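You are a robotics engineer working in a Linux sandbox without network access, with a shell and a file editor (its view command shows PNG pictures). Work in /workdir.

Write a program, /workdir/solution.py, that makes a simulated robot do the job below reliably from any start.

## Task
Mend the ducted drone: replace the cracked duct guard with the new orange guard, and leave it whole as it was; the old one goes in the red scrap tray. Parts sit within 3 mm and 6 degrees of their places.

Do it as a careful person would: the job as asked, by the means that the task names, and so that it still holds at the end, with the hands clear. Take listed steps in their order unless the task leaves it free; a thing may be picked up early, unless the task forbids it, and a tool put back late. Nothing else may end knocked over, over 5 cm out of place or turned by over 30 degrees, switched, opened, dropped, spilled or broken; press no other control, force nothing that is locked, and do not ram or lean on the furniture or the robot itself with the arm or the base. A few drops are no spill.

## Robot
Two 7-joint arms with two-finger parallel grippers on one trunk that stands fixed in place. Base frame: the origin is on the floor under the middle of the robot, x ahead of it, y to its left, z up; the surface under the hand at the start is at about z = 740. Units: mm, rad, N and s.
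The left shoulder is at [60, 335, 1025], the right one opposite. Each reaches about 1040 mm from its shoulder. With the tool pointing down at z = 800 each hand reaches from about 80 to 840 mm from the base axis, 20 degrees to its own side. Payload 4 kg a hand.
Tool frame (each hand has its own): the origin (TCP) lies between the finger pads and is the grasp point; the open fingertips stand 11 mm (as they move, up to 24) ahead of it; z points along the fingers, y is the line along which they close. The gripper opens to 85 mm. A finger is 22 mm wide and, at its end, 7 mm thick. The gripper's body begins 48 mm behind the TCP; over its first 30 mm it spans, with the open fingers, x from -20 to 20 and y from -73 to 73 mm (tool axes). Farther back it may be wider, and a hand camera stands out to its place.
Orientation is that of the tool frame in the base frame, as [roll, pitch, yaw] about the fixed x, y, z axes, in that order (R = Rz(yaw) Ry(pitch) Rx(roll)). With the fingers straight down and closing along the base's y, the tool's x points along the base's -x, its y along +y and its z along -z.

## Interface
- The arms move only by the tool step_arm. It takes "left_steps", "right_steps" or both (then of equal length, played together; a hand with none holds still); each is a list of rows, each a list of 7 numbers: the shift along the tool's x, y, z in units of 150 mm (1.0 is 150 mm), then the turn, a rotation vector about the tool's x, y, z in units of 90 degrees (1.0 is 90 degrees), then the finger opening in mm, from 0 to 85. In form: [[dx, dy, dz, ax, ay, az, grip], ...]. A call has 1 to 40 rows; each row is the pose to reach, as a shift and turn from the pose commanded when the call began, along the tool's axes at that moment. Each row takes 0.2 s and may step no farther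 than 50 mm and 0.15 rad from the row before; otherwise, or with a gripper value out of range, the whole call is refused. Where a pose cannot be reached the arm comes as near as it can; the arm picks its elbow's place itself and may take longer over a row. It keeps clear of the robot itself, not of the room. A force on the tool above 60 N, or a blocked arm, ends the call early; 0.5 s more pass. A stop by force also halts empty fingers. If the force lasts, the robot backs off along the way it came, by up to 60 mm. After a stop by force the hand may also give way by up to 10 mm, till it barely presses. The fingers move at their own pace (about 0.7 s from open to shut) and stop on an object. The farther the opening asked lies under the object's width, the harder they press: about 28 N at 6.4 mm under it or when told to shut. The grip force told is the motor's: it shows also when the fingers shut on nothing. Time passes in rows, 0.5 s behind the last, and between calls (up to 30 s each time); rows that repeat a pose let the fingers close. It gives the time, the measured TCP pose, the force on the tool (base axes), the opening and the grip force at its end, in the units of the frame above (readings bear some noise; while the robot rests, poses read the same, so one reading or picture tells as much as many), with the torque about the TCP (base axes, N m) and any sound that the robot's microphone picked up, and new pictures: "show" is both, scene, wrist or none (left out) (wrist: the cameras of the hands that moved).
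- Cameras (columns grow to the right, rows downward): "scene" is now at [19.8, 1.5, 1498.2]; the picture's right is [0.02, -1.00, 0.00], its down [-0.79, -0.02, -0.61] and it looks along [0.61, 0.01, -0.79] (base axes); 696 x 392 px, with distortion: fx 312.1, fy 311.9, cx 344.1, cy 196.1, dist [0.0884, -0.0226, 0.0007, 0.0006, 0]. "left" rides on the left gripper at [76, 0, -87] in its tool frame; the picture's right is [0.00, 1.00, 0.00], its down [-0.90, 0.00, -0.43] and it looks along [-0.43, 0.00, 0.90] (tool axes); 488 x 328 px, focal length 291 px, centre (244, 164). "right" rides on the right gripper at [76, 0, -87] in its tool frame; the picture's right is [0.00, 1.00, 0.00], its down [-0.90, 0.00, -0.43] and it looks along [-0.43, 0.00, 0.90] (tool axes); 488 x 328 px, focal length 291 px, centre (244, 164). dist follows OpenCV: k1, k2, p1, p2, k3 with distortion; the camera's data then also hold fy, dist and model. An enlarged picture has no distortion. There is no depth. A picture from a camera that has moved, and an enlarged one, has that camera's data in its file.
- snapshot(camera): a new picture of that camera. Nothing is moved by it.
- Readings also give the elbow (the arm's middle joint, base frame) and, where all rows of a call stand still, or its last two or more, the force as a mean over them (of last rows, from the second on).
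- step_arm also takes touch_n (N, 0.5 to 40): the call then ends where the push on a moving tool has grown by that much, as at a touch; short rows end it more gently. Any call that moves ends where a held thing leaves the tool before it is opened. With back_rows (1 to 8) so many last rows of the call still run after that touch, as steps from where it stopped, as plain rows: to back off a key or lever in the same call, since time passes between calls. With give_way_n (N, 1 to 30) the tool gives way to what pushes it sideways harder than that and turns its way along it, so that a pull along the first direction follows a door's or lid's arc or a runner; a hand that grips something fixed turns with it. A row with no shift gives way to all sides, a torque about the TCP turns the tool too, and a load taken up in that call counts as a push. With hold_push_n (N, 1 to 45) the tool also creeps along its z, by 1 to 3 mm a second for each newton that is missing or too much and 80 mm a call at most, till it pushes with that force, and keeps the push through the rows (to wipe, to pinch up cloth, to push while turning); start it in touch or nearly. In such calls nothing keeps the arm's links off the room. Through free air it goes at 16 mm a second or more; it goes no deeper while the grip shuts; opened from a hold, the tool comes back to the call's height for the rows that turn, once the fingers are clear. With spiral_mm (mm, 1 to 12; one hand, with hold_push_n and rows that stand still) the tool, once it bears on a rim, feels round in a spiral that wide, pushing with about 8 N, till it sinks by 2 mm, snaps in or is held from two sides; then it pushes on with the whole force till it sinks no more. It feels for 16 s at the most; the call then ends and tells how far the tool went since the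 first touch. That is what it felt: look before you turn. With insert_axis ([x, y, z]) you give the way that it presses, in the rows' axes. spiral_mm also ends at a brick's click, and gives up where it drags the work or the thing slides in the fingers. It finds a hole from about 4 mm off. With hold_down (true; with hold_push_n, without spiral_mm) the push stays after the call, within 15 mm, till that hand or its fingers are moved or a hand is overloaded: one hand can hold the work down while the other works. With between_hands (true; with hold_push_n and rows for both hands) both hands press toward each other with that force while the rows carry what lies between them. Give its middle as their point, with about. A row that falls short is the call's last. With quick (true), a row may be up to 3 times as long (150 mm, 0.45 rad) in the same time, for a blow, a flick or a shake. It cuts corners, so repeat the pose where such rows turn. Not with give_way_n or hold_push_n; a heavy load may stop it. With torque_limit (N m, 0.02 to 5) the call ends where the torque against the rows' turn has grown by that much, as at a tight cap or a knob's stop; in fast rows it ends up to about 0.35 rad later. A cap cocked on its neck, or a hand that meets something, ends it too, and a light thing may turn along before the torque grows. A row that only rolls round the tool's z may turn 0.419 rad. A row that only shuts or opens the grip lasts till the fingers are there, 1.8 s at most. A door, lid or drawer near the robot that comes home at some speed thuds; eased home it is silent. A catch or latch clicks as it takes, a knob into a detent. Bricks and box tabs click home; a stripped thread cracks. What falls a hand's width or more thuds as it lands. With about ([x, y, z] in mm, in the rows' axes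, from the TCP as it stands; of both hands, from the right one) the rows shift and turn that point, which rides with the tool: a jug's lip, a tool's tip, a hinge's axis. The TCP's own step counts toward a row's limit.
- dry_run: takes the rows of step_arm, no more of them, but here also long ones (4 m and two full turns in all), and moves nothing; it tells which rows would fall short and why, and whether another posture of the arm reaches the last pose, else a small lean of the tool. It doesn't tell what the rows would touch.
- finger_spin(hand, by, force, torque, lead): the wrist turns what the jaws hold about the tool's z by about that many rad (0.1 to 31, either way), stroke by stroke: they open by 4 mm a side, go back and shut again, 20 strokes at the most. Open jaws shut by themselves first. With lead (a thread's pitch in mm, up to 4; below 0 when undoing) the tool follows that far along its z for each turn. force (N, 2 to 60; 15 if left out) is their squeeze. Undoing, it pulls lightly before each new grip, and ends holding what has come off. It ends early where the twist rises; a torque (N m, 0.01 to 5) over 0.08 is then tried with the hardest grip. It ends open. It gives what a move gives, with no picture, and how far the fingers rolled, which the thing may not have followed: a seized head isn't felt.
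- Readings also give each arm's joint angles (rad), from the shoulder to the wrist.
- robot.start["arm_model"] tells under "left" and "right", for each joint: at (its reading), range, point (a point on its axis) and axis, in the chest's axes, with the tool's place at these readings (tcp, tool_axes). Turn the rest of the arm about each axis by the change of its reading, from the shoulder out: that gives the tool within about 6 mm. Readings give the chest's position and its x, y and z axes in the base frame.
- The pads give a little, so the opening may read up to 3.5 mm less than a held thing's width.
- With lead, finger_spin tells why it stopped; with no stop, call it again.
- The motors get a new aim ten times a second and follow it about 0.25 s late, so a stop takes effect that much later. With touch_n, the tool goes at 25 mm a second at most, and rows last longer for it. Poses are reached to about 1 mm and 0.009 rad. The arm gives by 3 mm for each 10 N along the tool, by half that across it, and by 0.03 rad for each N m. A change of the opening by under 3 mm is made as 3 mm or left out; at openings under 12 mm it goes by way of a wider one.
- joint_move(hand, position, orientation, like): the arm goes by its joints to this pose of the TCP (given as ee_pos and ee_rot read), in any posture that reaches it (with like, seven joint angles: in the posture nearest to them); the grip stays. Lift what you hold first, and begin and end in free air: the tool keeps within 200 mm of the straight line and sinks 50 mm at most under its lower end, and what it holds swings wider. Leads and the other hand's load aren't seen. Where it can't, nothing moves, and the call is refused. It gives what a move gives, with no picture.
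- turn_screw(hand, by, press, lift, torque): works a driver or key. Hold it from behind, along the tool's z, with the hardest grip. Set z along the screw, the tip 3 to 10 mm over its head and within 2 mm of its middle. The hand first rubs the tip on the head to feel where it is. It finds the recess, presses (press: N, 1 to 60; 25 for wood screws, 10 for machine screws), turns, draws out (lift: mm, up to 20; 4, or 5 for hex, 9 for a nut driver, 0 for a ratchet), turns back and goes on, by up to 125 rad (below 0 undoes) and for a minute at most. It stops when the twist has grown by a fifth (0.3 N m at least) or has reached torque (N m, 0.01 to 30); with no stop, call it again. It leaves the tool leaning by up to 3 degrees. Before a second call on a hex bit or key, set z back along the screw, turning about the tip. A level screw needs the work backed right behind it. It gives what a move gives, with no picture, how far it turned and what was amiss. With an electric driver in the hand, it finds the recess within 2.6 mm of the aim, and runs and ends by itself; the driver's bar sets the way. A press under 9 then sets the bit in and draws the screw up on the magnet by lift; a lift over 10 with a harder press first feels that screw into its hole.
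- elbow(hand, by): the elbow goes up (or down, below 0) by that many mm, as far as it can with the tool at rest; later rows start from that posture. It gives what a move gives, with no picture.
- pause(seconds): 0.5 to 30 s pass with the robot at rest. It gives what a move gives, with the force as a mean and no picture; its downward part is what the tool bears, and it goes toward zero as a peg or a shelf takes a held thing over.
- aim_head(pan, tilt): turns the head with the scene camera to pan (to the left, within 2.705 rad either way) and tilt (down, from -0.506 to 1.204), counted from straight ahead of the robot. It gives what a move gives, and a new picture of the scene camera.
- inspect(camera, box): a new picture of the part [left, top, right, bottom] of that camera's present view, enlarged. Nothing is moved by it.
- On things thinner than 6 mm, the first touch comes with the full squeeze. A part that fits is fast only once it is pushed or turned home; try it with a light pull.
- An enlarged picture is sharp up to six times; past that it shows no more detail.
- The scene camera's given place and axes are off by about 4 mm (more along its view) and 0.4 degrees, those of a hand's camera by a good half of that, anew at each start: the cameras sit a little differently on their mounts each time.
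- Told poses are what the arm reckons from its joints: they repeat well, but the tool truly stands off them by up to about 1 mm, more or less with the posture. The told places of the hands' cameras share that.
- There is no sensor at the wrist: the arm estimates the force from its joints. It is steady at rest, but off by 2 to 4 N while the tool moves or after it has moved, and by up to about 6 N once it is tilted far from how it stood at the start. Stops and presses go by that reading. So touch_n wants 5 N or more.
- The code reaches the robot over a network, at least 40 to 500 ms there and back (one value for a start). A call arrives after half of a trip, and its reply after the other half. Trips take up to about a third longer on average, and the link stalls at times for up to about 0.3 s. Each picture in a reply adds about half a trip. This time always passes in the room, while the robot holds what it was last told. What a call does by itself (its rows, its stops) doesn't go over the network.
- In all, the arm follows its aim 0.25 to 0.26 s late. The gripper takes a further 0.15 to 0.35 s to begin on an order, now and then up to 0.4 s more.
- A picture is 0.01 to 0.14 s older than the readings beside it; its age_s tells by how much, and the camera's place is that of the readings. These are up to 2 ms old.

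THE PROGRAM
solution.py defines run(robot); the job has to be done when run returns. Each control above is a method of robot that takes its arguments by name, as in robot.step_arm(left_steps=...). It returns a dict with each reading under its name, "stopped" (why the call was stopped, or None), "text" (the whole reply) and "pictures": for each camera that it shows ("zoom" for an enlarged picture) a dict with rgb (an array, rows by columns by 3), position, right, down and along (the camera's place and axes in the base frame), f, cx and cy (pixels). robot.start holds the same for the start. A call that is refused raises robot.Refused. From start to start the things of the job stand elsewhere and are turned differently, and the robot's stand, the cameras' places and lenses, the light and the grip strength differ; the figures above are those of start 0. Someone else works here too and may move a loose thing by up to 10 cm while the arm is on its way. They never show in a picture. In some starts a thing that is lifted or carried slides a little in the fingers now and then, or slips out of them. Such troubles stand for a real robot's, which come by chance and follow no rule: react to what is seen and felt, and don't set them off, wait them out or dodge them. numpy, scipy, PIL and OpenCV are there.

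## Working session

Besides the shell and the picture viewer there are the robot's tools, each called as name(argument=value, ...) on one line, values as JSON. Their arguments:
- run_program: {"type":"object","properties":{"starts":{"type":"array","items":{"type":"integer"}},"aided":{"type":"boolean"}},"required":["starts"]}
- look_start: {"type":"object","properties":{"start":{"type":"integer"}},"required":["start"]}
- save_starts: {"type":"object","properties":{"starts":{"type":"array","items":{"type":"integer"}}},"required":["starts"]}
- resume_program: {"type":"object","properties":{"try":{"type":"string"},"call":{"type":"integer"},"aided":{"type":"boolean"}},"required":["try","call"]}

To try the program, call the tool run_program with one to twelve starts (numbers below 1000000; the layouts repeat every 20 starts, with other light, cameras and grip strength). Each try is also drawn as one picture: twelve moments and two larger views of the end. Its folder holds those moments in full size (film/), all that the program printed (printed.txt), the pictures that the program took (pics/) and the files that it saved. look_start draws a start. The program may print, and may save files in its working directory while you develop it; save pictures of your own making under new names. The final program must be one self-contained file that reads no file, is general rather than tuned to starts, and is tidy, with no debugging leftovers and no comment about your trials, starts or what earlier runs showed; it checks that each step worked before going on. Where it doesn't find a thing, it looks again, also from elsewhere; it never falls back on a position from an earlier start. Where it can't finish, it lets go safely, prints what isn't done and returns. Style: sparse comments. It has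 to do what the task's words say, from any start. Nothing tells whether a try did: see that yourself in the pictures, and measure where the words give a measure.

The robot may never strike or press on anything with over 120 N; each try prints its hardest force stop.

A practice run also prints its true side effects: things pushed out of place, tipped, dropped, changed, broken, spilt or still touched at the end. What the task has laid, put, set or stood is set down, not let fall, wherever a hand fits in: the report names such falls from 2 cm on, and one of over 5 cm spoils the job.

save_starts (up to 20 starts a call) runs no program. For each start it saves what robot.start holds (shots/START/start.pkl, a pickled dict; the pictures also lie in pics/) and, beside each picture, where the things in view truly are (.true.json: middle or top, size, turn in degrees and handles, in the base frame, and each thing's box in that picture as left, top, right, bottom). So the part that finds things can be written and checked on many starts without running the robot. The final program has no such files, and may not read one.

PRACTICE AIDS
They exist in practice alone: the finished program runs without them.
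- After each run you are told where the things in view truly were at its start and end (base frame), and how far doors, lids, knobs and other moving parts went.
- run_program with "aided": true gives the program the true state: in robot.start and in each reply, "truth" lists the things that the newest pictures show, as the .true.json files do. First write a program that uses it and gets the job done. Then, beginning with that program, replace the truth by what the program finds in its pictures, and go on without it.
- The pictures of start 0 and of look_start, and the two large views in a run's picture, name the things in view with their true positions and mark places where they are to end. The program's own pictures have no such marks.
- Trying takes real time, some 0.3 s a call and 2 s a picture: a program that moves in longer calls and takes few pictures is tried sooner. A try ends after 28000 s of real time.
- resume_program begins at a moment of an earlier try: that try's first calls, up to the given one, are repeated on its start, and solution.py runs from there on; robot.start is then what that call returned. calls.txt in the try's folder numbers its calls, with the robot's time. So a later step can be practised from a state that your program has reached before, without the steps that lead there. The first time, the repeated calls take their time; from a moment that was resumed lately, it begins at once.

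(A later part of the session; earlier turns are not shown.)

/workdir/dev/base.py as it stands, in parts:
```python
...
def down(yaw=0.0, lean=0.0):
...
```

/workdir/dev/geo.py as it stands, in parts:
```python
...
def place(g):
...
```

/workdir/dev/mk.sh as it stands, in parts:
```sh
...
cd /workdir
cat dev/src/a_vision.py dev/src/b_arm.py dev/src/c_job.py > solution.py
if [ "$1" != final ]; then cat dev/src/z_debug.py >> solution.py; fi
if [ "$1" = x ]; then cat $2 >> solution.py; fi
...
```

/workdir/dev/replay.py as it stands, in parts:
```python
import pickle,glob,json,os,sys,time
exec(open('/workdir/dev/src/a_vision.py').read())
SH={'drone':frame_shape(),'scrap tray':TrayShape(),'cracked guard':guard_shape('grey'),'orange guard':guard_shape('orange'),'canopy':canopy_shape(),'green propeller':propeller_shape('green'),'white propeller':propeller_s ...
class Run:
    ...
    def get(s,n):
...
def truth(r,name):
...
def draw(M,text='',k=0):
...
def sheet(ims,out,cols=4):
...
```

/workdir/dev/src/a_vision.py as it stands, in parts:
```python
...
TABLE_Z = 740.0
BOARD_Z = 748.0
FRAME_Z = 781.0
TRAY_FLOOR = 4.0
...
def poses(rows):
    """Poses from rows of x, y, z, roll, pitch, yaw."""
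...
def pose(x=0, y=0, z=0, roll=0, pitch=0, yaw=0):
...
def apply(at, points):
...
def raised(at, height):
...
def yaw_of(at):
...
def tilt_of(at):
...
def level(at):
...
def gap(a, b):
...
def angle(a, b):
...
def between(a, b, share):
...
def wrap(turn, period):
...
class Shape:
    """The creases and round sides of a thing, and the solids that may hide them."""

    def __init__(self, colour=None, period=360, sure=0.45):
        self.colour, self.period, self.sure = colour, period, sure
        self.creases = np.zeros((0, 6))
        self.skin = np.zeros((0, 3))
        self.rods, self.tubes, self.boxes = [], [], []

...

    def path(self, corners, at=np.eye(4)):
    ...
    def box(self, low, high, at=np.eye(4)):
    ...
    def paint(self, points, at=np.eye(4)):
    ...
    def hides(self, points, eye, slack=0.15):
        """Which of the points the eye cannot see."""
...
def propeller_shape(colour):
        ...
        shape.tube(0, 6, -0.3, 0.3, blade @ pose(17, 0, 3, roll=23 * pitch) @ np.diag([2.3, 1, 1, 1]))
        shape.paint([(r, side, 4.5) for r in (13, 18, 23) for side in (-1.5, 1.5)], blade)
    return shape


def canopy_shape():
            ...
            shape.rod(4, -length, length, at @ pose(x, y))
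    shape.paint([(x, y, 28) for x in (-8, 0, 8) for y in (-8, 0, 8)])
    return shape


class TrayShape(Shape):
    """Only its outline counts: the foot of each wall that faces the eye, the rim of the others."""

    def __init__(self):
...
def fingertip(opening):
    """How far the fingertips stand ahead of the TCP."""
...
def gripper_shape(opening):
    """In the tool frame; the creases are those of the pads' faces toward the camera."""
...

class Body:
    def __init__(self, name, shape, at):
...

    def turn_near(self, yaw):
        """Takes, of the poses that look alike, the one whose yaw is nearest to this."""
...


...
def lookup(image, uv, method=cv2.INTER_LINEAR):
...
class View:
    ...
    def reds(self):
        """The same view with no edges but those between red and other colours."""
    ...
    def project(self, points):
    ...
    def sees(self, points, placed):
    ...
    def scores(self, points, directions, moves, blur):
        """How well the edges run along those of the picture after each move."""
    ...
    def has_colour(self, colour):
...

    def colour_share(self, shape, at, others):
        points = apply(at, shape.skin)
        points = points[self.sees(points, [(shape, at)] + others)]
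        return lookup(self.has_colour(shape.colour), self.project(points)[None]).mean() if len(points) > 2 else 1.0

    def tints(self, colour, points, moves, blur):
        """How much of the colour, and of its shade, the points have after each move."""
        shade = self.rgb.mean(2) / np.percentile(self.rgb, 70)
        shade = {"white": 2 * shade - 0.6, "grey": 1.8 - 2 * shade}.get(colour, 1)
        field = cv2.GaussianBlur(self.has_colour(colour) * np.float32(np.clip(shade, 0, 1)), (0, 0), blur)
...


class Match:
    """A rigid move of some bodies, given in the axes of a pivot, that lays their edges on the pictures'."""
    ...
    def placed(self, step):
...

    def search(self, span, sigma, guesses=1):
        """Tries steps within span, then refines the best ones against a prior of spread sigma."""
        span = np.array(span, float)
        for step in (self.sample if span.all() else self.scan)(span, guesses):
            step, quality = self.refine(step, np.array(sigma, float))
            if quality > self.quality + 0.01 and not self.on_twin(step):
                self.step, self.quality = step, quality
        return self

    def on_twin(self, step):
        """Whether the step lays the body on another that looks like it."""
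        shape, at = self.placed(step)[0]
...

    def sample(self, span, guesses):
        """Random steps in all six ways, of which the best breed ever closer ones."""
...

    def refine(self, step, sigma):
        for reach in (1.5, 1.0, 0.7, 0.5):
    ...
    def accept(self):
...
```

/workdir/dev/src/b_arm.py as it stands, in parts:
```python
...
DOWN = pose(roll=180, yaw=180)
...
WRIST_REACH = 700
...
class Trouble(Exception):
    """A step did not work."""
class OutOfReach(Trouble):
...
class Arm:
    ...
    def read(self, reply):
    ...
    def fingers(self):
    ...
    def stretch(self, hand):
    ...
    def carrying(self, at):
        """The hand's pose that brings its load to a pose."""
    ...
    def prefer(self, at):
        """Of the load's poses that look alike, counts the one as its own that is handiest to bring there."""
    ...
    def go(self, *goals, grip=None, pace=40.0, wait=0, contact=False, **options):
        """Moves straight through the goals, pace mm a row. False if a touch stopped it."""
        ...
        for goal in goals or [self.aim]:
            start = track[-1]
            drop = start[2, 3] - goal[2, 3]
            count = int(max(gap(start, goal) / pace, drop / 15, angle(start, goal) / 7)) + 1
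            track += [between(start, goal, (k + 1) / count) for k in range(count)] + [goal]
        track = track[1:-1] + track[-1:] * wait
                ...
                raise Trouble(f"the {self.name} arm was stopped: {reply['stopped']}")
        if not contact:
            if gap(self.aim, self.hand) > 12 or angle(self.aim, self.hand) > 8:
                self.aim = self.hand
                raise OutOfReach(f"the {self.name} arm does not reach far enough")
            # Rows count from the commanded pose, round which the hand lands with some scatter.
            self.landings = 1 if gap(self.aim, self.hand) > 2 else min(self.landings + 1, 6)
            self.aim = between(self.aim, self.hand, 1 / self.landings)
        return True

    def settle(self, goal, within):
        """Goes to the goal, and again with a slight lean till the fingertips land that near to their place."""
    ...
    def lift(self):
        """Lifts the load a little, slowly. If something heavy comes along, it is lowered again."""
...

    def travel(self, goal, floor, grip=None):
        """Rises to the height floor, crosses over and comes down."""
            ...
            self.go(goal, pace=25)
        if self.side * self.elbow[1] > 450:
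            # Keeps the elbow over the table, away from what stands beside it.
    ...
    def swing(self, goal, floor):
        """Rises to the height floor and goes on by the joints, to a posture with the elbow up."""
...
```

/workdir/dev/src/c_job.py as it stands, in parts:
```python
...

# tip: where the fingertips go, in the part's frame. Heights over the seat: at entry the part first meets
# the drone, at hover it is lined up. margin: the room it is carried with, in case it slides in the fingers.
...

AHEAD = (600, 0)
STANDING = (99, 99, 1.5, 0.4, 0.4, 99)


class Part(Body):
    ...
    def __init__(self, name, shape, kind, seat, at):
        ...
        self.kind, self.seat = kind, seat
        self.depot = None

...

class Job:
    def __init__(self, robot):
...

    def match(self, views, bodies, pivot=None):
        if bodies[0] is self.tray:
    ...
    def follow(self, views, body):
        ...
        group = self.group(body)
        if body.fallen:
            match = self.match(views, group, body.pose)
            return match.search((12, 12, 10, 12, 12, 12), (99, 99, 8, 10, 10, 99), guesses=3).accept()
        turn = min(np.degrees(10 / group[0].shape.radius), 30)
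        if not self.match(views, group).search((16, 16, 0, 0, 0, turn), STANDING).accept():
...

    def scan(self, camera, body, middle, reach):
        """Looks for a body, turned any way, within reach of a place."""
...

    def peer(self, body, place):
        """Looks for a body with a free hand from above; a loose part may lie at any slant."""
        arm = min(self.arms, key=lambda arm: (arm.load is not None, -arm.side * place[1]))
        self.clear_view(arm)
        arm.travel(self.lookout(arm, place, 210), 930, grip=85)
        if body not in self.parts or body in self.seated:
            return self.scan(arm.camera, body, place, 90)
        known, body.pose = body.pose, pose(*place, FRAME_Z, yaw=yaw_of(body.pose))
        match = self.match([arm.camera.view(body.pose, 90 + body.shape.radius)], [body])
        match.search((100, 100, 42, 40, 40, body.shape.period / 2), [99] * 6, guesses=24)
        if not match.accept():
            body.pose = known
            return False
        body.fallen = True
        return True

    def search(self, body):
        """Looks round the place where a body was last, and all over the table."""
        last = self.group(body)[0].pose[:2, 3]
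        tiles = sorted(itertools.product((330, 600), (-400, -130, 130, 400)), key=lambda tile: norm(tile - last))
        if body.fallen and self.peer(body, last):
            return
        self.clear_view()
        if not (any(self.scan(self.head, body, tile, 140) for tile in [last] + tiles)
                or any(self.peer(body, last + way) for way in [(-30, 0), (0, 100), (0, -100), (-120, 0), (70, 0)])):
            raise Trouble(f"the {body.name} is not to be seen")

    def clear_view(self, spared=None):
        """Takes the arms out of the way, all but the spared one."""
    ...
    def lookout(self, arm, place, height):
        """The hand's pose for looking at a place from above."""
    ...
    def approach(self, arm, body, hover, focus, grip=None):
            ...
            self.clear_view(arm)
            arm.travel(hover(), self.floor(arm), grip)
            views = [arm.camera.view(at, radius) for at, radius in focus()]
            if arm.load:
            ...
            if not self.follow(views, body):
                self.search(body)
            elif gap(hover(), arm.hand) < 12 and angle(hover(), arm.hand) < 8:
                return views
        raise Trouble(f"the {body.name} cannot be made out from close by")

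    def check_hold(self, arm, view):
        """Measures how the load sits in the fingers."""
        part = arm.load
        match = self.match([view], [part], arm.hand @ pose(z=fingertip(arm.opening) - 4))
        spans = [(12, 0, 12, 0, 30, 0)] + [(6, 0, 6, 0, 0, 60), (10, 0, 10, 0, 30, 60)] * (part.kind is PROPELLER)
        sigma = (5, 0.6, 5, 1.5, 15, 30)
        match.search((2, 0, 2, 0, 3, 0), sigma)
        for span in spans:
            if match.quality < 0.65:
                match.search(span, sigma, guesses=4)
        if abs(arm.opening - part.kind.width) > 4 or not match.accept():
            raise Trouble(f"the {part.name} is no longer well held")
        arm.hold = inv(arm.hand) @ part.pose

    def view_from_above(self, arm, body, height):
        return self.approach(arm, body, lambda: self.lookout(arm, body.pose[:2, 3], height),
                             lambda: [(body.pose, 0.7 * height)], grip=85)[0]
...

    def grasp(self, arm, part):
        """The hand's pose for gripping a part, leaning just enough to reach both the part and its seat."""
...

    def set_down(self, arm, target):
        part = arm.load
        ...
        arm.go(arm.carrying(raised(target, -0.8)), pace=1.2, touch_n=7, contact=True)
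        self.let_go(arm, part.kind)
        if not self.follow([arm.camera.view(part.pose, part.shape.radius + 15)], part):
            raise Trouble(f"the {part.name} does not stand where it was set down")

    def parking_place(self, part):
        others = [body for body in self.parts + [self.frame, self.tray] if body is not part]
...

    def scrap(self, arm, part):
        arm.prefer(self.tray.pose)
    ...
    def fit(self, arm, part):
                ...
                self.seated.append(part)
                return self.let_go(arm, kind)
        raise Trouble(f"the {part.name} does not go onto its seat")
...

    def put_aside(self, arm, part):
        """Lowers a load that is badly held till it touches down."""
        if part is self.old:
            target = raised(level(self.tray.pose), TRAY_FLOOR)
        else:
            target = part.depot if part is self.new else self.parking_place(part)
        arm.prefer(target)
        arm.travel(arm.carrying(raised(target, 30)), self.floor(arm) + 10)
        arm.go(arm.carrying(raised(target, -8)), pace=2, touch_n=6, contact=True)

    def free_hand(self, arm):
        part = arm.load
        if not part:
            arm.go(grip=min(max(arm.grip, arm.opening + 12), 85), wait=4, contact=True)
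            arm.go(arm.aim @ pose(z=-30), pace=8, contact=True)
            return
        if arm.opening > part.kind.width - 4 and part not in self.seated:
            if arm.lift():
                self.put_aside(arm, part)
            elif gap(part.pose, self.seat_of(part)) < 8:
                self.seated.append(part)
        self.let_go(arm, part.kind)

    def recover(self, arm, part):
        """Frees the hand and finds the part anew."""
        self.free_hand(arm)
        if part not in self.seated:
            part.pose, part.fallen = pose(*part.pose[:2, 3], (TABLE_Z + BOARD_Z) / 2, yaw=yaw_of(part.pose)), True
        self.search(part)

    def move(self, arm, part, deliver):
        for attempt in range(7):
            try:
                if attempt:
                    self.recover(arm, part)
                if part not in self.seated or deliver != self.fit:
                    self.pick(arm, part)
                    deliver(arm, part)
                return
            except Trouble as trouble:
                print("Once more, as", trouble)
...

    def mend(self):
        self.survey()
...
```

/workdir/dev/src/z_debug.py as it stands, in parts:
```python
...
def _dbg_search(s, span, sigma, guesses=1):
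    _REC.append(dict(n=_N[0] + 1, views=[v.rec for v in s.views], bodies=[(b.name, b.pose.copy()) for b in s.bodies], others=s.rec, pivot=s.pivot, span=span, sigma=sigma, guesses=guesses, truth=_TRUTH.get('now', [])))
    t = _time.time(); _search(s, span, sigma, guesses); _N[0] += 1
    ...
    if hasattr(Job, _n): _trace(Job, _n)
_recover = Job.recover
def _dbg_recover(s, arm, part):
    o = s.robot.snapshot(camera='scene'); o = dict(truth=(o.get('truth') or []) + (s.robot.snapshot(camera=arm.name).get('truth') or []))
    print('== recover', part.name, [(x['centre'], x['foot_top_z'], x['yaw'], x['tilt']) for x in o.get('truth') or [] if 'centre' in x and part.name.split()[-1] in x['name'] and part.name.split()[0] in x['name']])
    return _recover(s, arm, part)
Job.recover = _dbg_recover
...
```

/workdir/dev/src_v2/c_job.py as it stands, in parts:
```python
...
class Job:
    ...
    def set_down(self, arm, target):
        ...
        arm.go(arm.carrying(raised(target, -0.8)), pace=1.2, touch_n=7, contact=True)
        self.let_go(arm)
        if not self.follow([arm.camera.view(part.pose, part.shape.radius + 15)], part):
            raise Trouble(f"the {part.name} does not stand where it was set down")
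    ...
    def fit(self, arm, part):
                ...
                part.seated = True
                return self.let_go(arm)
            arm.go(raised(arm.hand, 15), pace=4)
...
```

View /tmp/t.png

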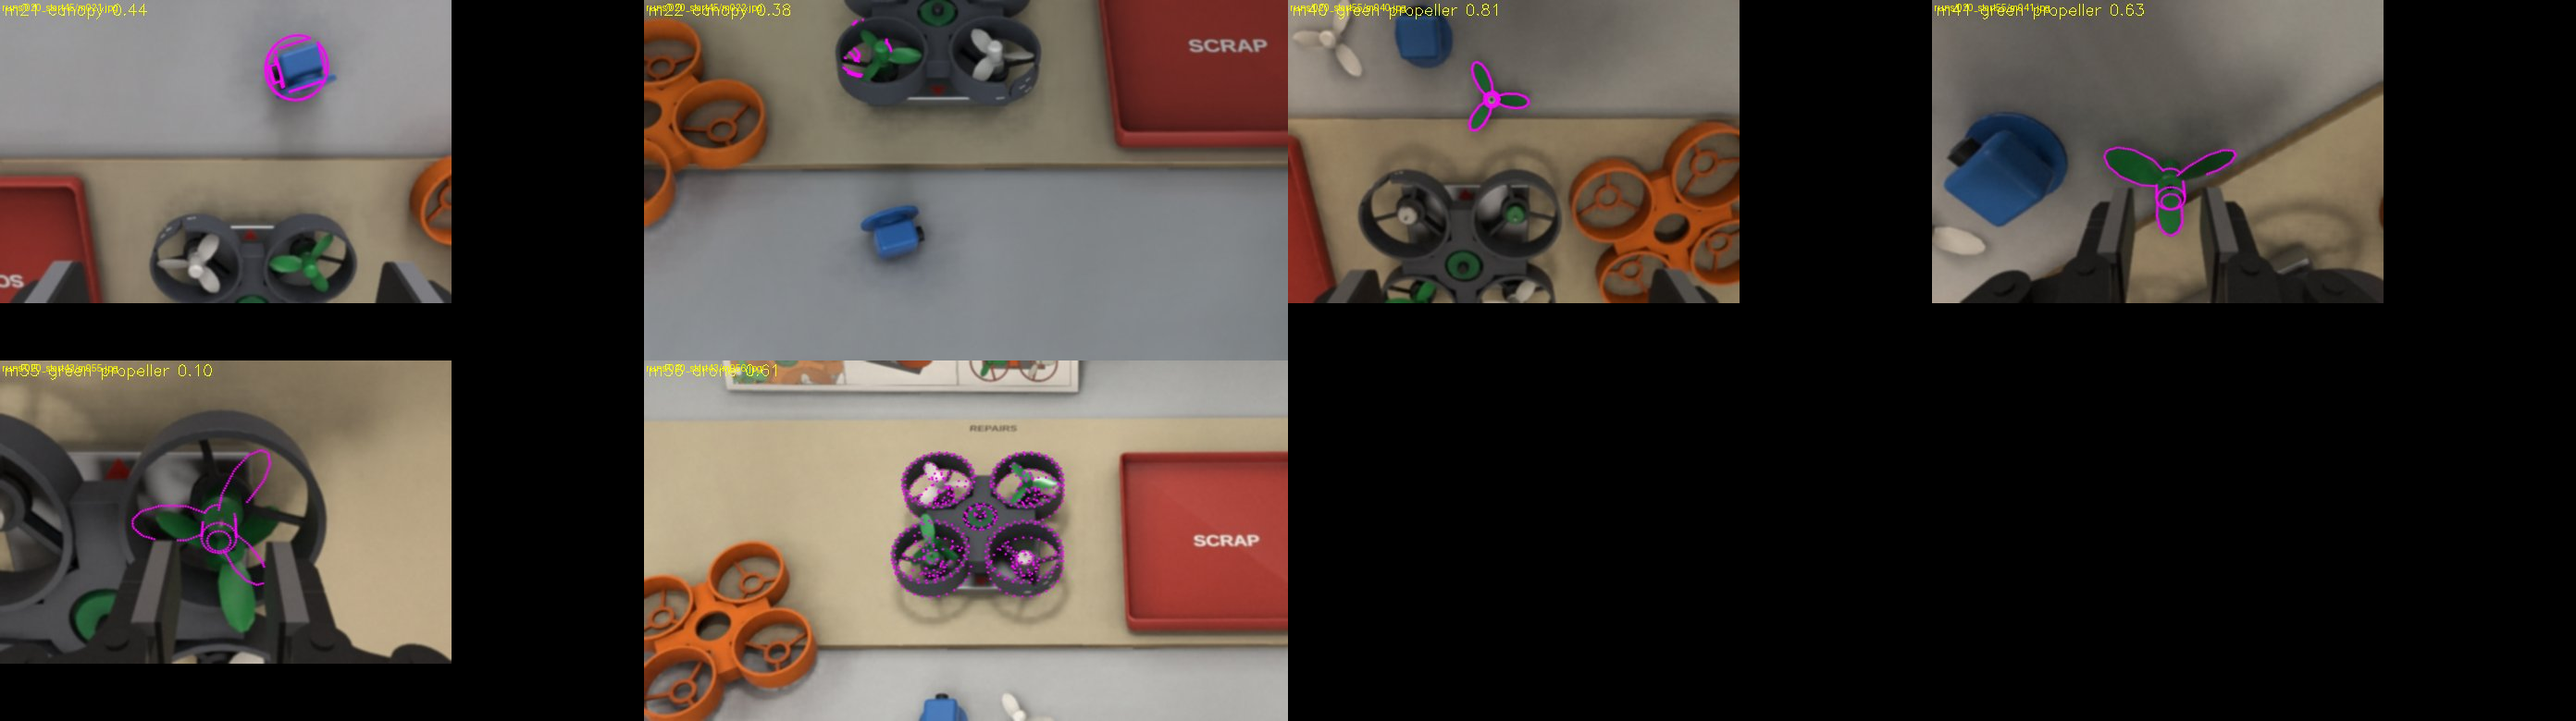

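```bash
cd /workdir && cat > dev/ed.py <<'E'
class F:
    def __init__(s,p): s.p='/workdir/dev/src/'+p; s.s=open(s.p).read()
    def sub(s,a,b,new):
        i=s.s.index(a); j=s.s.index(b,i) if b else len(s.s)
        s.s=s.s[:i]+new+s.s[j:]
    def rep(s,a,b):
        assert a in s.s, a
        s.s=s.s.replace(a,b)
    def __enter__(s): return s
    def __exit__(s,t,*a):
        if t is None: open(s.p,'w').write(s.s)
E
cp -r dev/src dev/src_v4; python - <<'E'
import sys; sys.path.insert(0,'/workdir/dev')
from ed import F
with F('a_vision.py') as f:
    f.rep('''        self.skin = np.zeros((0, 3))
''','''        self.skin, self.marks = np.zeros((0, 3)), np.zeros((0, 3))
        self.rests, self.lookalikes = [np.eye(4)], []
''')
    f.rep('''    """The creases and round sides of a thing, and the solids that may hide them."""''','''    """The creases and round sides of a thing, and the solids that may hide them.

    skin: points that have its colour; marks: points that have not. rests: the ways it may lie, roughly.
    lookalikes: moves in its own frame that hardly change how it looks.
    """''')
    f.rep('''        shape.paint([(r, side, 4.5) for r in (13, 18, 23) for side in (-1.5, 1.5)], blade)
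''','''        shape.paint([(r, 0, z) for r in (11, 15, 19, 23, 27) for z in (1.5, 4.5)], blade)
    shape.rests += [pose(roll=180), pose(roll=90), pose(pitch=90), pose(pitch=-90)]
    shape.lookalikes = [pose(z=6, roll=180)]
''')
    f.rep('''    shape.paint([(x, y, 28) for x in (-8, 0, 8) for y in (-8, 0, 8)])
''','''    shape.paint([(x, y, 28) for x in (-8, 0, 8) for y in (-8, 0, 8)])
    for side in poses([(0, 0, 0, 0, 0, yaw) for yaw in range(0, 360, 90)]):
        shape.paint([(15, 9, 18), (15, -9, 18), (20, 0, 2.7), (14, 14, 0)], side)
    shape.marks = np.array([(-20.8, 0, 19)] + [(-18, 6 * np.cos(turn), 19 + 6 * np.sin(turn)) for turn in range(6)])
    shape.rests += [pose(roll=180), pose(roll=108), pose(roll=-108), pose(pitch=108), pose(pitch=-108)]
    shape.lookalikes = [pose(yaw=90), pose(yaw=180), pose(yaw=270)]
''')
    f.rep('''class Body:''','''def hand_shape(opening):
    shape = gripper_shape(opening)
    shape.box((-40, -73, -200), (40, 73, -66))
    shape.box((40, -25, -130), (100, 25, -70))
    return shape


def fronts(shape):
    """Points all over the front faces of a shape's boxes."""
    return np.vstack([apply(inv(to_local), [(x, y, high[2]) for x in np.linspace(low[0], high[0], 5)
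                                            for y in np.linspace(low[1], high[1], 4 + int((high - low)[1] / 15))])
                      for to_local, low, high in shape.boxes])


class Body:''')
    f.sub('    def colour_share(','    def tints(','''    def colour_share(self, shape, at, others):
        """The share of the visible skin and marks that look as they should."""
        points = apply(at, np.vstack([shape.skin, shape.marks]))
        seen = self.sees(points, [(shape, at)] + others)
        right = lookup(self.has_colour(shape.colour), self.project(points)[None])[0].round()
        right[len(shape.skin):] = 1 - right[len(shape.skin):]
        return right[seen].mean() if seen.sum() > 2 else 0.6

''')
    f.sub('    def search(self, span','    def on_twin','''    def search(self, span, sigma, guesses=1):
        """Tries steps within span, then refines the best ones against a prior of spread sigma."""
        for step in self.scan(np.array(span, float), guesses):
            self.weigh(*self.refine(step, np.array(sigma, float)))
        return self

    def weigh(self, step, quality):
        if quality > self.quality + 0.01 and not self.on_twin(step):
            self.step, self.quality = step, quality

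''')
    f.sub('    def sample(','    def refine(','')
    f.s+='''

class FreeMatch(Match):
    """A match of one part that may lie at any slant."""

    def scan(self, span, guesses):
        """Random steps, of which the best breed ever closer ones."""
        random = np.random.default_rng(0)
        (shape, at), = self.placed(np.zeros(6))
        outlines = [view.outline([(shape, at)], [], 80) for view in self.views]
        if min(len(points) for points, _ in outlines) < 12:
            return []
        shifts = np.concatenate([[view.project(apply(move, points)) - view.project(points)
                                  for move in self.moves(np.diag(span / 2))]
                                 for view, (points, _) in zip(self.views, outlines)], axis=1)
        unit = span / 2 / norm(shifts, axis=2).mean(1) * self.scale
        cell = max(1.5, (np.prod(np.maximum(2 * span / unit, 12)) / 10000 / guesses) ** (1 / 6))
        steps = random.uniform(-span, span, (10000 * guesses, 6))
        for size, kept in zip(cell * np.array([1, 0.7, 0.5, 0.35, 0.25, 0.2]), (40, 20, 10, 5, 2, 1)):
            moves, blur = self.moves(steps), 0.45 * size * self.scale
            score = sum(view.scores(*outline, moves, blur) + 0.4 * view.tints(shape.colour, apply(at, shape.skin), moves, blur)
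                        for view, outline in zip(self.views, outlines))
            steps = steps[np.argsort(-score)]
            firsts = np.unique(np.round(steps / unit / cell / 3), axis=0, return_index=True)[1]
            best = steps[np.sort(firsts)[:kept * guesses]]
            brood = np.repeat(best, 1000 // kept, axis=0)
            steps = np.vstack([best, np.clip(brood + random.normal(0, 0.7 * size * unit, brood.shape), -span, span)])
        return best

    def weigh(self, step, quality):
        """A pose counts for less where its colours are off, or where it is mostly hidden or under the table."""
        (shape, at), = placed = self.placed(step)
        if quality > self.quality:
            share = np.mean([view.colour_share(shape, at, self.others) for view in self.views])
            points, _ = self.views[0].outline(placed, [], 200)
            in_sight = np.mean([view.sees(points, self.others).mean() for view in self.views])
            sunk = TABLE_Z - apply(at, shape.creases[:, :3])[:, 2].min()
            super().weigh(step, quality * (0.4 + 0.6 * share) * min(in_sight / 0.7, 1) * (sunk < 12))


def any_pose(views, part, others, middle, span, guesses):
    """The best match of a part that may lie any way up, its middle within span of a place."""
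    def match(at, pivot):
        return FreeMatch(views, [Body(part.name, part.shape, at)], others, pivot)

    shape, pivot, free = part.shape, pose(*middle), [99] * 6
    centred = pose(z=-part.kind.top / 2)
    tries = [match(pivot @ rest @ centred, pivot).search((*span, 42, 42, shape.period / 2 if k < 2 else 180), free, guesses)
             for k, rest in enumerate(shape.rests)]
    best = max(tries, key=lambda match: match.quality)
    found = best.placed(best.step)[0][1]
    tries = [match(found @ move, found).search((2, 2, 2, 5, 5, 5), free) for move in shape.lookalikes]
    return max([best] + tries, key=lambda match: match.quality)
'''
with F('b_arm.py') as f:
    f.rep('''        if not contact:
            if gap(self.aim, self.hand) > 12 or angle(self.aim, self.hand) > 8:
                self.aim = self.hand
                raise OutOfReach(f"the {self.name} arm does not reach far enough")
''','''        if not contact:
            if norm(self.force) > 14:
                self.aim = self.hand
                raise Trouble(f"the {self.name} hand has met something")
            if gap(self.aim, self.hand) > 12 or angle(self.aim, self.hand) > 8:
                self.aim = self.hand
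                raise OutOfReach(f"the {self.name} arm does not reach far enough")
''')
with F('c_job.py') as f:
    f.sub('# tip: where','AHEAD =','''# A grip is on a point of the part, with the hand turned about the part's axis and leaning from it.
# An overturned part is taken by its edge. Heights over the seat: at entry the part first meets the drone,
# at hover it is lined up. margin: the room it is carried with, in case it slides in the fingers.
Grip = namedtuple("Grip", "point width open turns leans")
Kind = namedtuple("Kind", "main edge top entry hover margin snaps")
SLIGHT, STEEP = range(-24, 25, 6), range(84, 193, 12)
CANOPY = Kind(Grip((0, 0, 10), 30, 50, (0, 180), SLIGHT), Grip((0, 0, 1.3), 46, 60, range(0, 360, 15), STEEP),
              top=28, entry=7, hover=20, margin=18, snaps=True)
PROPELLER = Kind(Grip((0, 0, 7.8), 12, 26, range(0, 360, 20), SLIGHT), Grip((-24, 0, 3), 10, 26, (60, 180, 300), STEEP),
                 top=16, entry=7, hover=18, margin=14, snaps=True)
GUARD = Kind(Grip((-45, 0, 8), 25, 38, range(0, 360, 90), SLIGHT), None,
             top=24, entry=14, hover=30, margin=32, snaps=False)

''')
    f.sub('        self.depot = None','class Job:','''        self.grip, self.depot, self.tried = kind.main, None, []

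    def hand_on(self, grip, turn, lean):
        """The pose of a hand that holds it, in its own frame."""
        if grip is self.kind.main:
            tip = pose(z=0.1 * abs(lean), pitch=-lean)
        else:
            tip = pose(pitch=-lean) @ pose(x=-4, z=-4 - 4 * abs(np.sin(np.radians(lean))))
        return pose(yaw=turn) @ pose(*grip.point) @ tip @ DOWN @ pose(z=-fingertip(grip.width))

    @property
    def middle(self):
        return apply(self.pose, (0, 0, self.kind.top / 2))

    @property
    def heights(self):
        """Its lowest and its highest point."""
        tilt = np.radians(tilt_of(self.pose))
        half = self.shape.radius * np.sin(tilt) + self.kind.top / 2 * abs(np.cos(tilt))
        return self.middle[2] - half, self.middle[2] + half


''')
    f.sub('    def match(self, views','    def scan(self','''    def others(self, body=None):
        return [other for other in [self.frame, self.tray, self.left.fingers, self.right.fingers] + self.parts
                if other is not body]

    def match(self, views, bodies, pivot=None):
        if bodies[0] is self.tray:
            views = [view.reds() for view in views]
        return Match(views, bodies, self.others(), level(bodies[0].pose) if pivot is None else pivot)

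    def follow(self, views, body):
        """Finds a body close to where it is thought to be."""
        group = self.group(body)
        if body.fallen:
            match = FreeMatch(views, group, self.others(), body.pose)
            return match.search((8, 8, 8, 12, 12, 12), (4, 4, 4, 8, 8, 20), guesses=3).accept()
        turn = min(np.degrees(10 / group[0].shape.radius), 30)
        if not self.match(views, group).search((16, 16, 0, 0, 0, turn), STANDING).accept():
            return False
        if body in self.seated:
            match = self.match(views, [body]).search((1, 1, 0, 0, 0, 0), (1, 1, 1, 0.3, 0.3, 2))
            if not match.accept() and match.quality < 0.25 and body.kind.snaps:
                self.seated.remove(body)
                raise Trouble(f"the {body.name} has left its seat")
        return True

''')
    f.sub('    def peer(self','    def search(self','''    def peer(self, body, place):
        """Looks for a body with a free hand from above; a loose part may lie at any slant."""
        arm = min(self.arms, key=lambda arm: (arm.load is not None, -arm.side * place[1]))
        self.clear_view(arm)

        def view(place, height, aside, radius):
            arm.travel(self.lookout(arm, place + (0, aside), height), 880, grip=85)
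            return arm.camera.view(pose(*place, FRAME_Z - 10), radius + body.shape.radius)

        if body not in self.parts or body in self.seated:
            view(place, 210, 0, 0)
            return self.scan(arm.camera, body, place, 90)
        far = view(place, 210, 0, 90)
        match = any_pose([far], body, self.others(body), (*place, FRAME_Z), (100, 100, 42), guesses=16)
        if match.quality < 0.3:
            return False
        ray = apply(match.placed(match.step)[0][1], (0, 0, body.kind.top / 2)) - far.eye
        middle = far.eye + ray * (FRAME_Z - far.eye[2]) / ray[2]
        near = [view(middle[:2], 100 + body.shape.radius, aside, 25) for aside in (-40, 40)]
        match = any_pose(near, body, self.others(body), middle, (22, 22, 45), guesses=8)
        if not match.accept():
            return False
        body.pose, body.fallen = match.bodies[0].pose, True
        return True

''')
    f.rep('''        last = self.group(body)[0].pose[:2, 3]
        tiles =''','''        if body.fallen:
            body.pose = pose(*body.middle[:2], (TABLE_Z + BOARD_Z) / 2, yaw=yaw_of(body.pose))
        last = self.group(body)[0].pose[:2, 3]
        tiles =''')
    f.sub('        if body.fallen and self.peer(body, last):','    def clear_view','''        if body.fallen and any(self.peer(body, last + way) for way in ((0, 0), (-40, 0))):
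            return
        self.clear_view()
        for tile in [last] + tiles:
            if self.scan(self.head, body, tile, 140) and (not body.fallen or self.peer(body, body.pose[:2, 3])):
                return
        if not any(self.peer(body, last + way) for way in ((20, 0), (0, 100), (0, -100), (-120, 0))):
            raise Trouble(f"the {body.name} is not to be seen")

''')
    f.rep('''            arm.travel(hover(), self.floor(arm), grip)
            views''','''            arm.travel(hover(), self.floor(arm), grip, gently=body.fallen)
            views''')
    f.sub('    def check_hold','    def view_from_above','''    def check_hold(self, arm, view):
        """Measures how the load sits in the fingers."""
        part, pivot = arm.load, arm.hand @ pose(z=fingertip(arm.opening) - 4)
        match, sigma = self.match([view], [part], pivot), (5, 0.6, 5, 1.5, 15, 30)
        match.search((2, 0, 2, 0, 3, 0), sigma)
        for span in [(12, 0, 12, 0, 30, 0)] + [(6, 0, 6, 0, 0, 60), (10, 0, 10, 0, 30, 60)] * (part.kind is PROPELLER):
            if match.quality < 0.65 and part.grip is part.kind.main:
                match.search(span, sigma, guesses=4)
        if match.quality < (0.5 if part.grip is part.kind.main else 0.7):
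            free = FreeMatch([view], [part], self.others(), pivot).search((8, 4, 8, 30, 30, 30), (6, 2, 6, 30, 30, 30), 6)
            match = max(match, free, key=lambda match: match.quality)
        if abs(arm.opening - part.grip.width) > 4 or not match.accept():
            raise Trouble(f"the {part.name} is no longer well held")
        arm.hold = inv(arm.hand) @ part.pose

''')
    f.sub('    def grasp(self','    def set_down','''    def usual_grasp(self, arm, part):
        """The hand's pose for gripping a standing part, leaning just enough to reach both it and its seat."""
        turn = yaw_of(part.seat)
        if part not in self.seated:
            part.turn_near(turn + arm.handy_yaw)
        for lean in range(0, 21, 2):
            hand = part.hand_on(part.kind.main, wrap(turn, 180) - turn if part.kind is CANOPY else -turn, lean)
            if max(arm.stretch(raised(at @ hand, 30)) for at in (self.seat_of(part), part.pose)) < WRIST_REACH:
                break
        return level(part.pose) @ hand

    def blocked(self, part, grip, hands, others):
        """For each pose of the open hand, how many of its points would meet something on the way in."""
        outline = np.vstack([fronts(hand_shape(grip.open)), (0, 0, -500)])
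        points = np.array([apply(hand, outline) for hand in hands])
        behind = np.repeat(points[:, -1], len(outline), axis=0)
        points = points.reshape(-1, 3)
        met = points[:, 2] < max(part.heights[0], TABLE_Z) if part.heights[0] < BOARD_Z + 10 else points[:, 2] < BOARD_Z
        for body in others:
            met |= body.shape.hides(apply(inv(body.pose), points), apply(inv(body.pose), behind), slack=-1)
        return met.reshape(len(hands), -1).sum(1)

    def choose_grip(self, arm, part):
        """Of all grips on a fallen part, the one that keeps the hand most upright and clear of other things."""
        others = [body for body in self.parts + [self.frame, self.tray] if body is not part]
        options = []
        for grip in filter(None, (part.kind.main, part.kind.edge)):
            ways = [(turn, lean) for turn in grip.turns for lean in grip.leans]
            hands = [part.pose @ part.hand_on(grip, *way) for way in ways]
            for way, hand, blocked in zip(ways, hands, self.blocked(part, grip, hands, others)):
                tilt = tilt_of(hand @ DOWN)
                cost = ((abs(way[1]) if grip is part.kind.main else 60 + 0.5 * tilt) + 3 * max(tilt - 24, 0)
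                        + 20 * np.sqrt(blocked) + 0.15 * angle(hand, arm.home)
                        + max(arm.stretch(raised(hand, 30)) - WRIST_REACH, 0)
                        + 25 * sum(angle(hand, tried) < 20 and gap(hand, tried) < 15 for tried in part.tried))
                options.append((cost, grip, way))
        cost, part.grip, way = min(options, key=lambda option: option[0])
        if cost > 220:
            raise Trouble(f"the {part.name} lies where no hand gets at it")
        part.tried.append(part.pose @ part.hand_on(part.grip, *way))
        return part.hand_on(part.grip, *way)

    def close_on(self, arm, part, grip, grasp, short):
        """Goes from the pose short to the grasp and shuts the fingers."""
        arm.settle(short, 0.9)
        if not arm.go(grasp, pace=4, touch_n=8):
            raise Trouble(f"the fingers met something on their way to the {part.name}")
        arm.settle(grasp, 0.6)
        arm.go(grip=max(grip.width - 15, 0), wait=5, contact=True)
        if abs(arm.opening - grip.width) > 3.5:
            raise Trouble(f"the fingers did not shut on the {part.name}")
        arm.load, arm.hold, part.grip = part, inv(arm.hand) @ part.pose, grip

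    def pick(self, arm, part):
        grip = part.kind.main
        clear = part.kind.top - grip.point[2] + 3
        self.approach(arm, part, lambda: raised(self.usual_grasp(arm, part), clear + 15),
                      lambda: [(part.pose, part.shape.radius + 22)], grip=grip.open)
        grasp = self.usual_grasp(arm, part)
        self.close_on(arm, part, grip, grasp, raised(grasp, clear))
        if part not in self.seated:
            part.depot = level(part.pose)
            return
        self.seated.remove(part)
        if not arm.lift():
            self.seated.append(part)
            raise Trouble(f"the {part.name} does not come off")

    def pick_fallen(self, arm, part):
        hand = self.choose_grip(arm, part)
        self.clear_view(arm)
        arm.travel(part.pose @ hand @ pose(z=-45), self.floor(arm) + 15, part.grip.open, gently=True)
        if not self.follow([arm.camera.view(part.pose, part.shape.radius + 15)], part):
            raise Trouble(f"the {part.name} does not lie as it seemed to")
        self.close_on(arm, part, part.grip, part.pose @ hand, part.pose @ hand @ pose(z=-35))
        if not arm.lift():
            self.let_go(arm)
            raise Trouble(f"the {part.name} is caught")
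        part.fallen = False
        self.check_hold(arm, arm.camera.view(part.pose, part.shape.radius + 10))

    def hand_over(self, giver, taker, part):
        """One hand holds an overturned part out by its edge, the other takes it the usual way."""
        side, main = giver.side, part.kind.main
        ours, theirs = giver.hand[:3, 2], -part.pose[:3, 2]
        half = np.arccos(np.clip(ours @ theirs, -1, 1)) / 2
        ways = [(0, -side * np.sin(half), -np.cos(half)), (0, side * np.sin(half), -np.cos(half)), (0, 0, -1)]
        turn = Rotation.align_vectors(ways, [ours, theirs, giver.hand[:3, 0]], weights=(1, 1, 0.02))[0]
        show = pose(*MEETING)
        show[:3, :3] = turn.as_matrix() @ giver.hand[:3, :3]
        taker.rest()
        giver.swing(show, MEETING[2])
        self.check_hold(giver, giver.camera.view(part.pose, part.shape.radius + 10))
        holds = [part.hand_on(main, turn, 0) for turn in main.turns]
        hands = [part.pose @ hold for hold in holds]
        blocked = self.blocked(part, main, hands, [Body("hand", hand_shape(giver.opening), giver.hand)])
        hold = holds[np.argmin(blocked + [0.05 * angle(hand, taker.home) for hand in hands])]
        taker.go(grip=main.open, wait=3)
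        taker.swing(part.pose @ hold @ pose(z=-130), MEETING[2])
        taker.go(part.pose @ hold @ pose(z=-35), pace=15)
        match = FreeMatch([taker.camera.view(part.pose, part.shape.radius + 15)], [part], self.others(), part.pose)
        if not match.search((5, 5, 5, 8, 8, 8), (2, 2, 2, 5, 5, 10), guesses=3).accept():
            raise Trouble(f"the {taker.name} hand does not see the {part.name} that is held out to it")
        opening = part.grip.open
        self.close_on(taker, part, main, part.pose @ hold, part.pose @ hold @ pose(z=-25))
        giver.load = None
        giver.go(grip=opening, wait=4, contact=True)
        giver.go(giver.aim @ pose(z=-120), pace=15, contact=True)
        giver.rest()
        taker.swing(pose(*MEETING[:2], MEETING[2] - 20) @ DOWN, MEETING[2])

    def let_go(self, arm):
        part, arm.load = arm.load, None
        arm.go(grip=part.grip.open, wait=4, contact=True)
        arm.go(raised(arm.aim, part.kind.top - part.grip.point[2] + 18), pace=12, contact=True)

''')
    f.rep('self.let_go(arm, part.kind)\n        if not self.follow','self.let_go(arm)\n        if not self.follow')
    f.rep('return self.let_go(arm, kind)','return self.let_go(arm)')
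    f.rep('AHEAD = (600, 0)\n','AHEAD = (600, 0)\nMEETING = (400, 0, 920)\n')
    f.sub('    def parking_place','    def scrap(','''    def parking_place(self, arm, part):
        others = [body for body in self.parts + [self.frame, self.tray] if body is not part]
        for spot in self.spots:
            if (all(norm(spot[:2] - body.pose[:2, 3]) > 1.15 * body.shape.radius + 42 for body in others)
                    and arm.stretch(pose(*spot) @ pose(z=90) @ DOWN) < WRIST_REACH):
                return pose(*spot, yaw=yaw_of(part.seat))
        raise Trouble(f"there is no room for the {part.name}")

    def park(self, arm, part):
        target = self.parking_place(arm, part)
        arm.prefer(target)
        arm.travel(arm.carrying(raised(target, 25)), self.floor(arm))
        self.check_hold(arm, arm.camera.view(part.pose, 40))
        self.set_down(arm, target)

''')
    f.sub('    def put_aside','    def mend','''    def put_aside(self, arm, part):
        """Lowers a load that is badly held till it touches down."""
        if part is self.old:
            target = raised(level(self.tray.pose), TRAY_FLOOR)
        else:
            target = part.depot if part is self.new else self.parking_place(arm, part)
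        arm.prefer(target)
        hand = arm.carrying(target)
        if tilt_of(hand @ DOWN) > 30:
            hand = raised(pose(*target[:3, 3]) @ DOWN, 45)
        arm.travel(raised(hand, 30), self.floor(arm) + 10)
        arm.go(raised(hand, -8 if part.grip is part.kind.main else -20), pace=2, touch_n=6, contact=True)

    def free_hand(self, arm):
        part = arm.load
        if not part:
            if gap(arm.hand, arm.home) > 10:
                arm.go(grip=min(max(arm.grip, arm.opening + 12), 85), wait=4, contact=True)
                arm.go(arm.aim @ pose(z=-50), pace=8, contact=True)
            return
        if arm.opening > part.grip.width - 4 and part not in self.seated:
            if arm.lift():
                self.clear_view(arm)
                self.put_aside(arm, part)
            elif gap(part.pose, self.seat_of(part)) < 8:
                self.seated.append(part)
        self.let_go(arm)

    def free_hands(self):
        for arm in sorted(self.arms, key=lambda arm: arm.load is not None):
            self.free_hand(arm)

    def recover(self, part):
        """Frees the hands and finds the part anew."""
        self.free_hands()
        part.fallen = part not in self.seated
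        self.search(part)

    def move(self, arm, part, deliver):
        """Picks a part up and delivers it; after a mishap it starts anew from where the part is then."""
        other = self.left if arm is self.right else self.right
        for attempt in range(7):
            try:
                if attempt:
                    self.recover(part)
                if part in self.seated and deliver == self.fit:
                    return
                (self.pick_fallen if part.fallen else self.pick)(arm, part)
                if part.grip is part.kind.edge:
                    self.hand_over(arm, other, part)
                    self.park(other, part)
                    if deliver == self.park:
                        return
                    self.pick(arm, part)
                return deliver(arm, part)
            except Trouble as trouble:
                print("Once more, as", trouble)
        raise Trouble(f"the {part.name} could not be brought to its place")

''')
    f.rep('''            elif gap(hover(), arm.hand) < 12''','''            elif gap(hover(), arm.hand) < 12''')
    f.rep('''            arm.travel(hover(), self.floor(arm), grip, gently=body.fallen)
''','''            arm.travel(hover(), self.floor(arm), grip)
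''')
    f.rep('''                self.search(body)
            elif gap(hover()''','''                self.search(body)
                if body.fallen:
                    raise Trouble(f"the {body.name} does not stand where it stood")
            elif gap(hover()''')
with F('b_arm.py') as f:
    f.sub('    def travel(','        if self.side * self.elbow','''    def travel(self, goal, floor, grip=None, gently=False):
        """Rises to the height floor, crosses over and comes down; if gently, it stops there at a touch."""
        above = raised(goal, max(floor - goal[2, 3], 0))
        stops = [] if gently else [goal]
        if norm((goal - self.aim)[:2, 3]) > 20 or angle(self.aim, goal) > 8 or gently:
            stops = [raised(self.aim, max(floor - self.aim[2, 3], 0)), above] + stops
        try:
            self.go(*stops, grip=grip, pace=25 if self.load else 40)
        except OutOfReach:
            self.swing(raised(above, 60), floor + 60)
            self.go(stops[-1], pace=25)
        if gently and not self.go(goal, pace=5, touch_n=8):
            raise Trouble(f"the {self.name} hand has met something")
''')
    f.rep('''            start = track[-1]
''','''            start = track[-1]
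            if len(goals) > 1 and goal is not goals[-1] and np.allclose(start, goal):
                continue
''') if False else None
    f.rep('''            stops = [raised(self.aim, max(floor - self.aim[2, 3], 0)), above] + stops
''','''            stops = ([raised(self.aim, floor - self.aim[2, 3])] * int(self.aim[2, 3] < floor)
                     + [above] * int(gently or goal[2, 3] < floor) + stops)
''')
with F('z_debug.py') as f:
    f.rep("def _dbg_recover(s, arm, part):\n","def _dbg_recover(s, part):\n    arm = s.nearer_arm()\n")
    f.rep("return _recover(s, arm, part)","return _recover(s, part)")
    f.rep("'peer', ","'peer', 'pick_fallen', 'hand_over', ")
    f.rep("_recover = Job.recover","""_choose = Job.choose_grip
def _dbg_choose(s, arm, part):
    h = _choose(s, arm, part); at = part.pose @ h
    print('   grip', 'edge' if part.grip is part.kind.edge else 'main', _p(at @ DOWN), 'part', _p(part.pose)); return h
Job.choose_grip = _dbg_choose
_recover = Job.recover""")
    f.rep("""bodies=[(b.name, b.pose.copy()) for b in s.bodies], others""","""free=isinstance(s, FreeMatch), bodies=[(b.name, b.pose.copy()) for b in s.bodies], others""")
E
cat > /tmp/drop.py <<'E'

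# ---- drop injection
_DROP = dict(p=PROB, left={}, rng=None)
_travel = Arm.travel
def _drop_travel(s, goal, floor, grip=None, gently=False):
    if _DROP['rng'] is None: _DROP['rng'] = np.random.default_rng(int(abs(s.robot.start['left_ee_pos'][0] * 10 + s.robot.start['pictures']['scene']['f'] * 1000)))
    rng = _DROP['rng']; part = s.load; job = _JOB[0]
    if part and norm((goal - s.aim)[:2, 3]) > 100:
        key = (id(part), job.new in job.seated)
        if key not in _DROP['left']:
            _DROP['left'][key] = 1
            if rng.random() < (PGUARD if part.kind is GUARD else _DROP['p']):
                a, b = raised(s.aim, max(floor - s.aim[2, 3], 0)), raised(goal, floor - goal[2, 3])
                f = rng.uniform(0.02, 0.7)
                if gap(a, job.frame.pose) > gap(b, job.frame.pose): f = 1 - f
                if TUMBLE and part.kind.snaps:
                    x, y = job.frame.pose[:2, 3]
                    s.go(a, pose(x - 165, y + 0 * s.side, 850) @ DOWN, pace=25)
                    s.go(pose(x - 165, y, 850, roll=-s.side * rng.uniform(65, 80), yaw=0) @ pose(yaw=rng.uniform(-60, 0)) @ DOWN, contact=True)
                else:
                    s.go(a, between(a, b, f), pace=25)
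                g = s.grip; at = part.pose
                s.load = None
                s.go(grip=part.grip.width + 40 * TUMBLE + 8, wait=3, contact=True)
                if TUMBLE: s.go(s.aim @ pose(z=-40), wait=3, contact=True)
                s.go(grip=g, wait=3, contact=True)
                print('DROP', part.name, 'f=%.2f' % f, _r((inv(job.frame.pose) @ at)[:3, 3], 0))
                raise Trouble('drop ' + part.name)
    return _travel(s, goal, floor, grip, gently)
Arm.travel = _drop_travel
_JOB = []
_jinit = Job.__init__
def _drop_init(s, robot): _JOB.append(s); _jinit(s, robot)
Job.__init__ = _drop_init
E
cp /tmp/drop.py dev/drop.py
cat > dev/mkdrop.sh <<'E'
#!/bin/bash
# mkdrop.sh p pguard tumble [extra file]
(echo; echo "PROB, PGUARD, TUMBLE = $1, $2, $3"; cat /workdir/dev/drop.py $4) > /tmp/drop_x.py; /workdir/dev/mk.sh x /tmp/drop_x.py
E
chmod +x dev/mkdrop.sh
cat > /tmp/f2.py <<'E'
exec(open('/workdir/dev/replay.py').read())
K=namedtuple('K','top'); TOP={'canopy':28,'green propeller':16,'white propeller':16}
ims=[]
for run,ns in (('020_start45',(21,)),('020_start55',(40,41)),('020_start40',(21,)),('020_start43',(21,)),('020_start42',(33,))):
    R=Run(run)
    for n in ns:
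        views,bodies,others,r=R.get(n)
        b=bodies[0]; b.kind=K(TOP[b.name]); t=truth(r,b.name)
        t0=time.time()
        far=r['span'][0]>50
        M=any_pose(views,b,others,(*b.pose[:2,3],781 if far else b.pose[2,3]),(100,100,42) if far else (22,22,30),16 if far else 8)
        at=M.placed(M.step)[0][1]
        print(run,n,b.name,'q %.2f'%M.quality,np.round(apply(at,(0,0,b.kind.top/2)),1),'yaw %.1f tilt %.1f'%(yaw_of(at),tilt_of(at)),t,'%.1fs'%(time.time()-t0),flush=True)
        ims.append(draw(M,'%d %.2f'%(n,M.quality)))
sheet(ims,'/tmp/t.png',3)
E
dev/log.sh 020_start42 | grep -A8 "^DROP" | grep " m[0-9]" | cut -c1-100; python /tmp/f2.py
```

```text
020_start45 21 canopy q 0.48 [481.1  27.4 751.6] yaw -70.9 tilt 108.0 [([481.0, 25.0, 759.0], 732.0, -162.0, 108)] 22.9s
020_start55 40 green propeller q 0.90 [487.3 -85.3 739.7] yaw -35.5 tilt 179.4 [([665.0, -162.0, 803.0], 795.0, -90.0, 0), ([493.0, -88.0, 748.0], 740.0, -36.0, 180)] 16.8s
020_start55 41 green propeller q 0.81 [487.5 -84.3 745.5] yaw -35.8 tilt 179.6 [([665.0, -162.0, 803.0], 795.0, -90.0, 0), ([493.0, -88.0, 748.0], 740.0, -36.0, 180)] 9.9s
020_start40 21 canopy q 0.77 [516.2 -18.1 791.7] yaw 179.5 tilt 172.2 [([514.0, -18.0, 819.0], 805.0, -90.0, 0)] 21.8s
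020_start43 21 green propeller q 0.00 [614.6 136.2 793.9] yaw 0.0 tilt 0.0 [([615.0, 38.0, 803.0], 795.0, -90.0, 0), ([525.0, 128.0, 803.0], 795.0, -90.0, 0)] 8.4s
020_start42 33 white propeller q 0.84 [ 486.8 -156.8  747.8] yaw 30.7 tilt 0.4 [([715.0, -21.0, 803.0], 795.0, -90.0, 0), ([487.0, -164.0, 748.0], 740.0, -89.0, 0)] 9.9s
```

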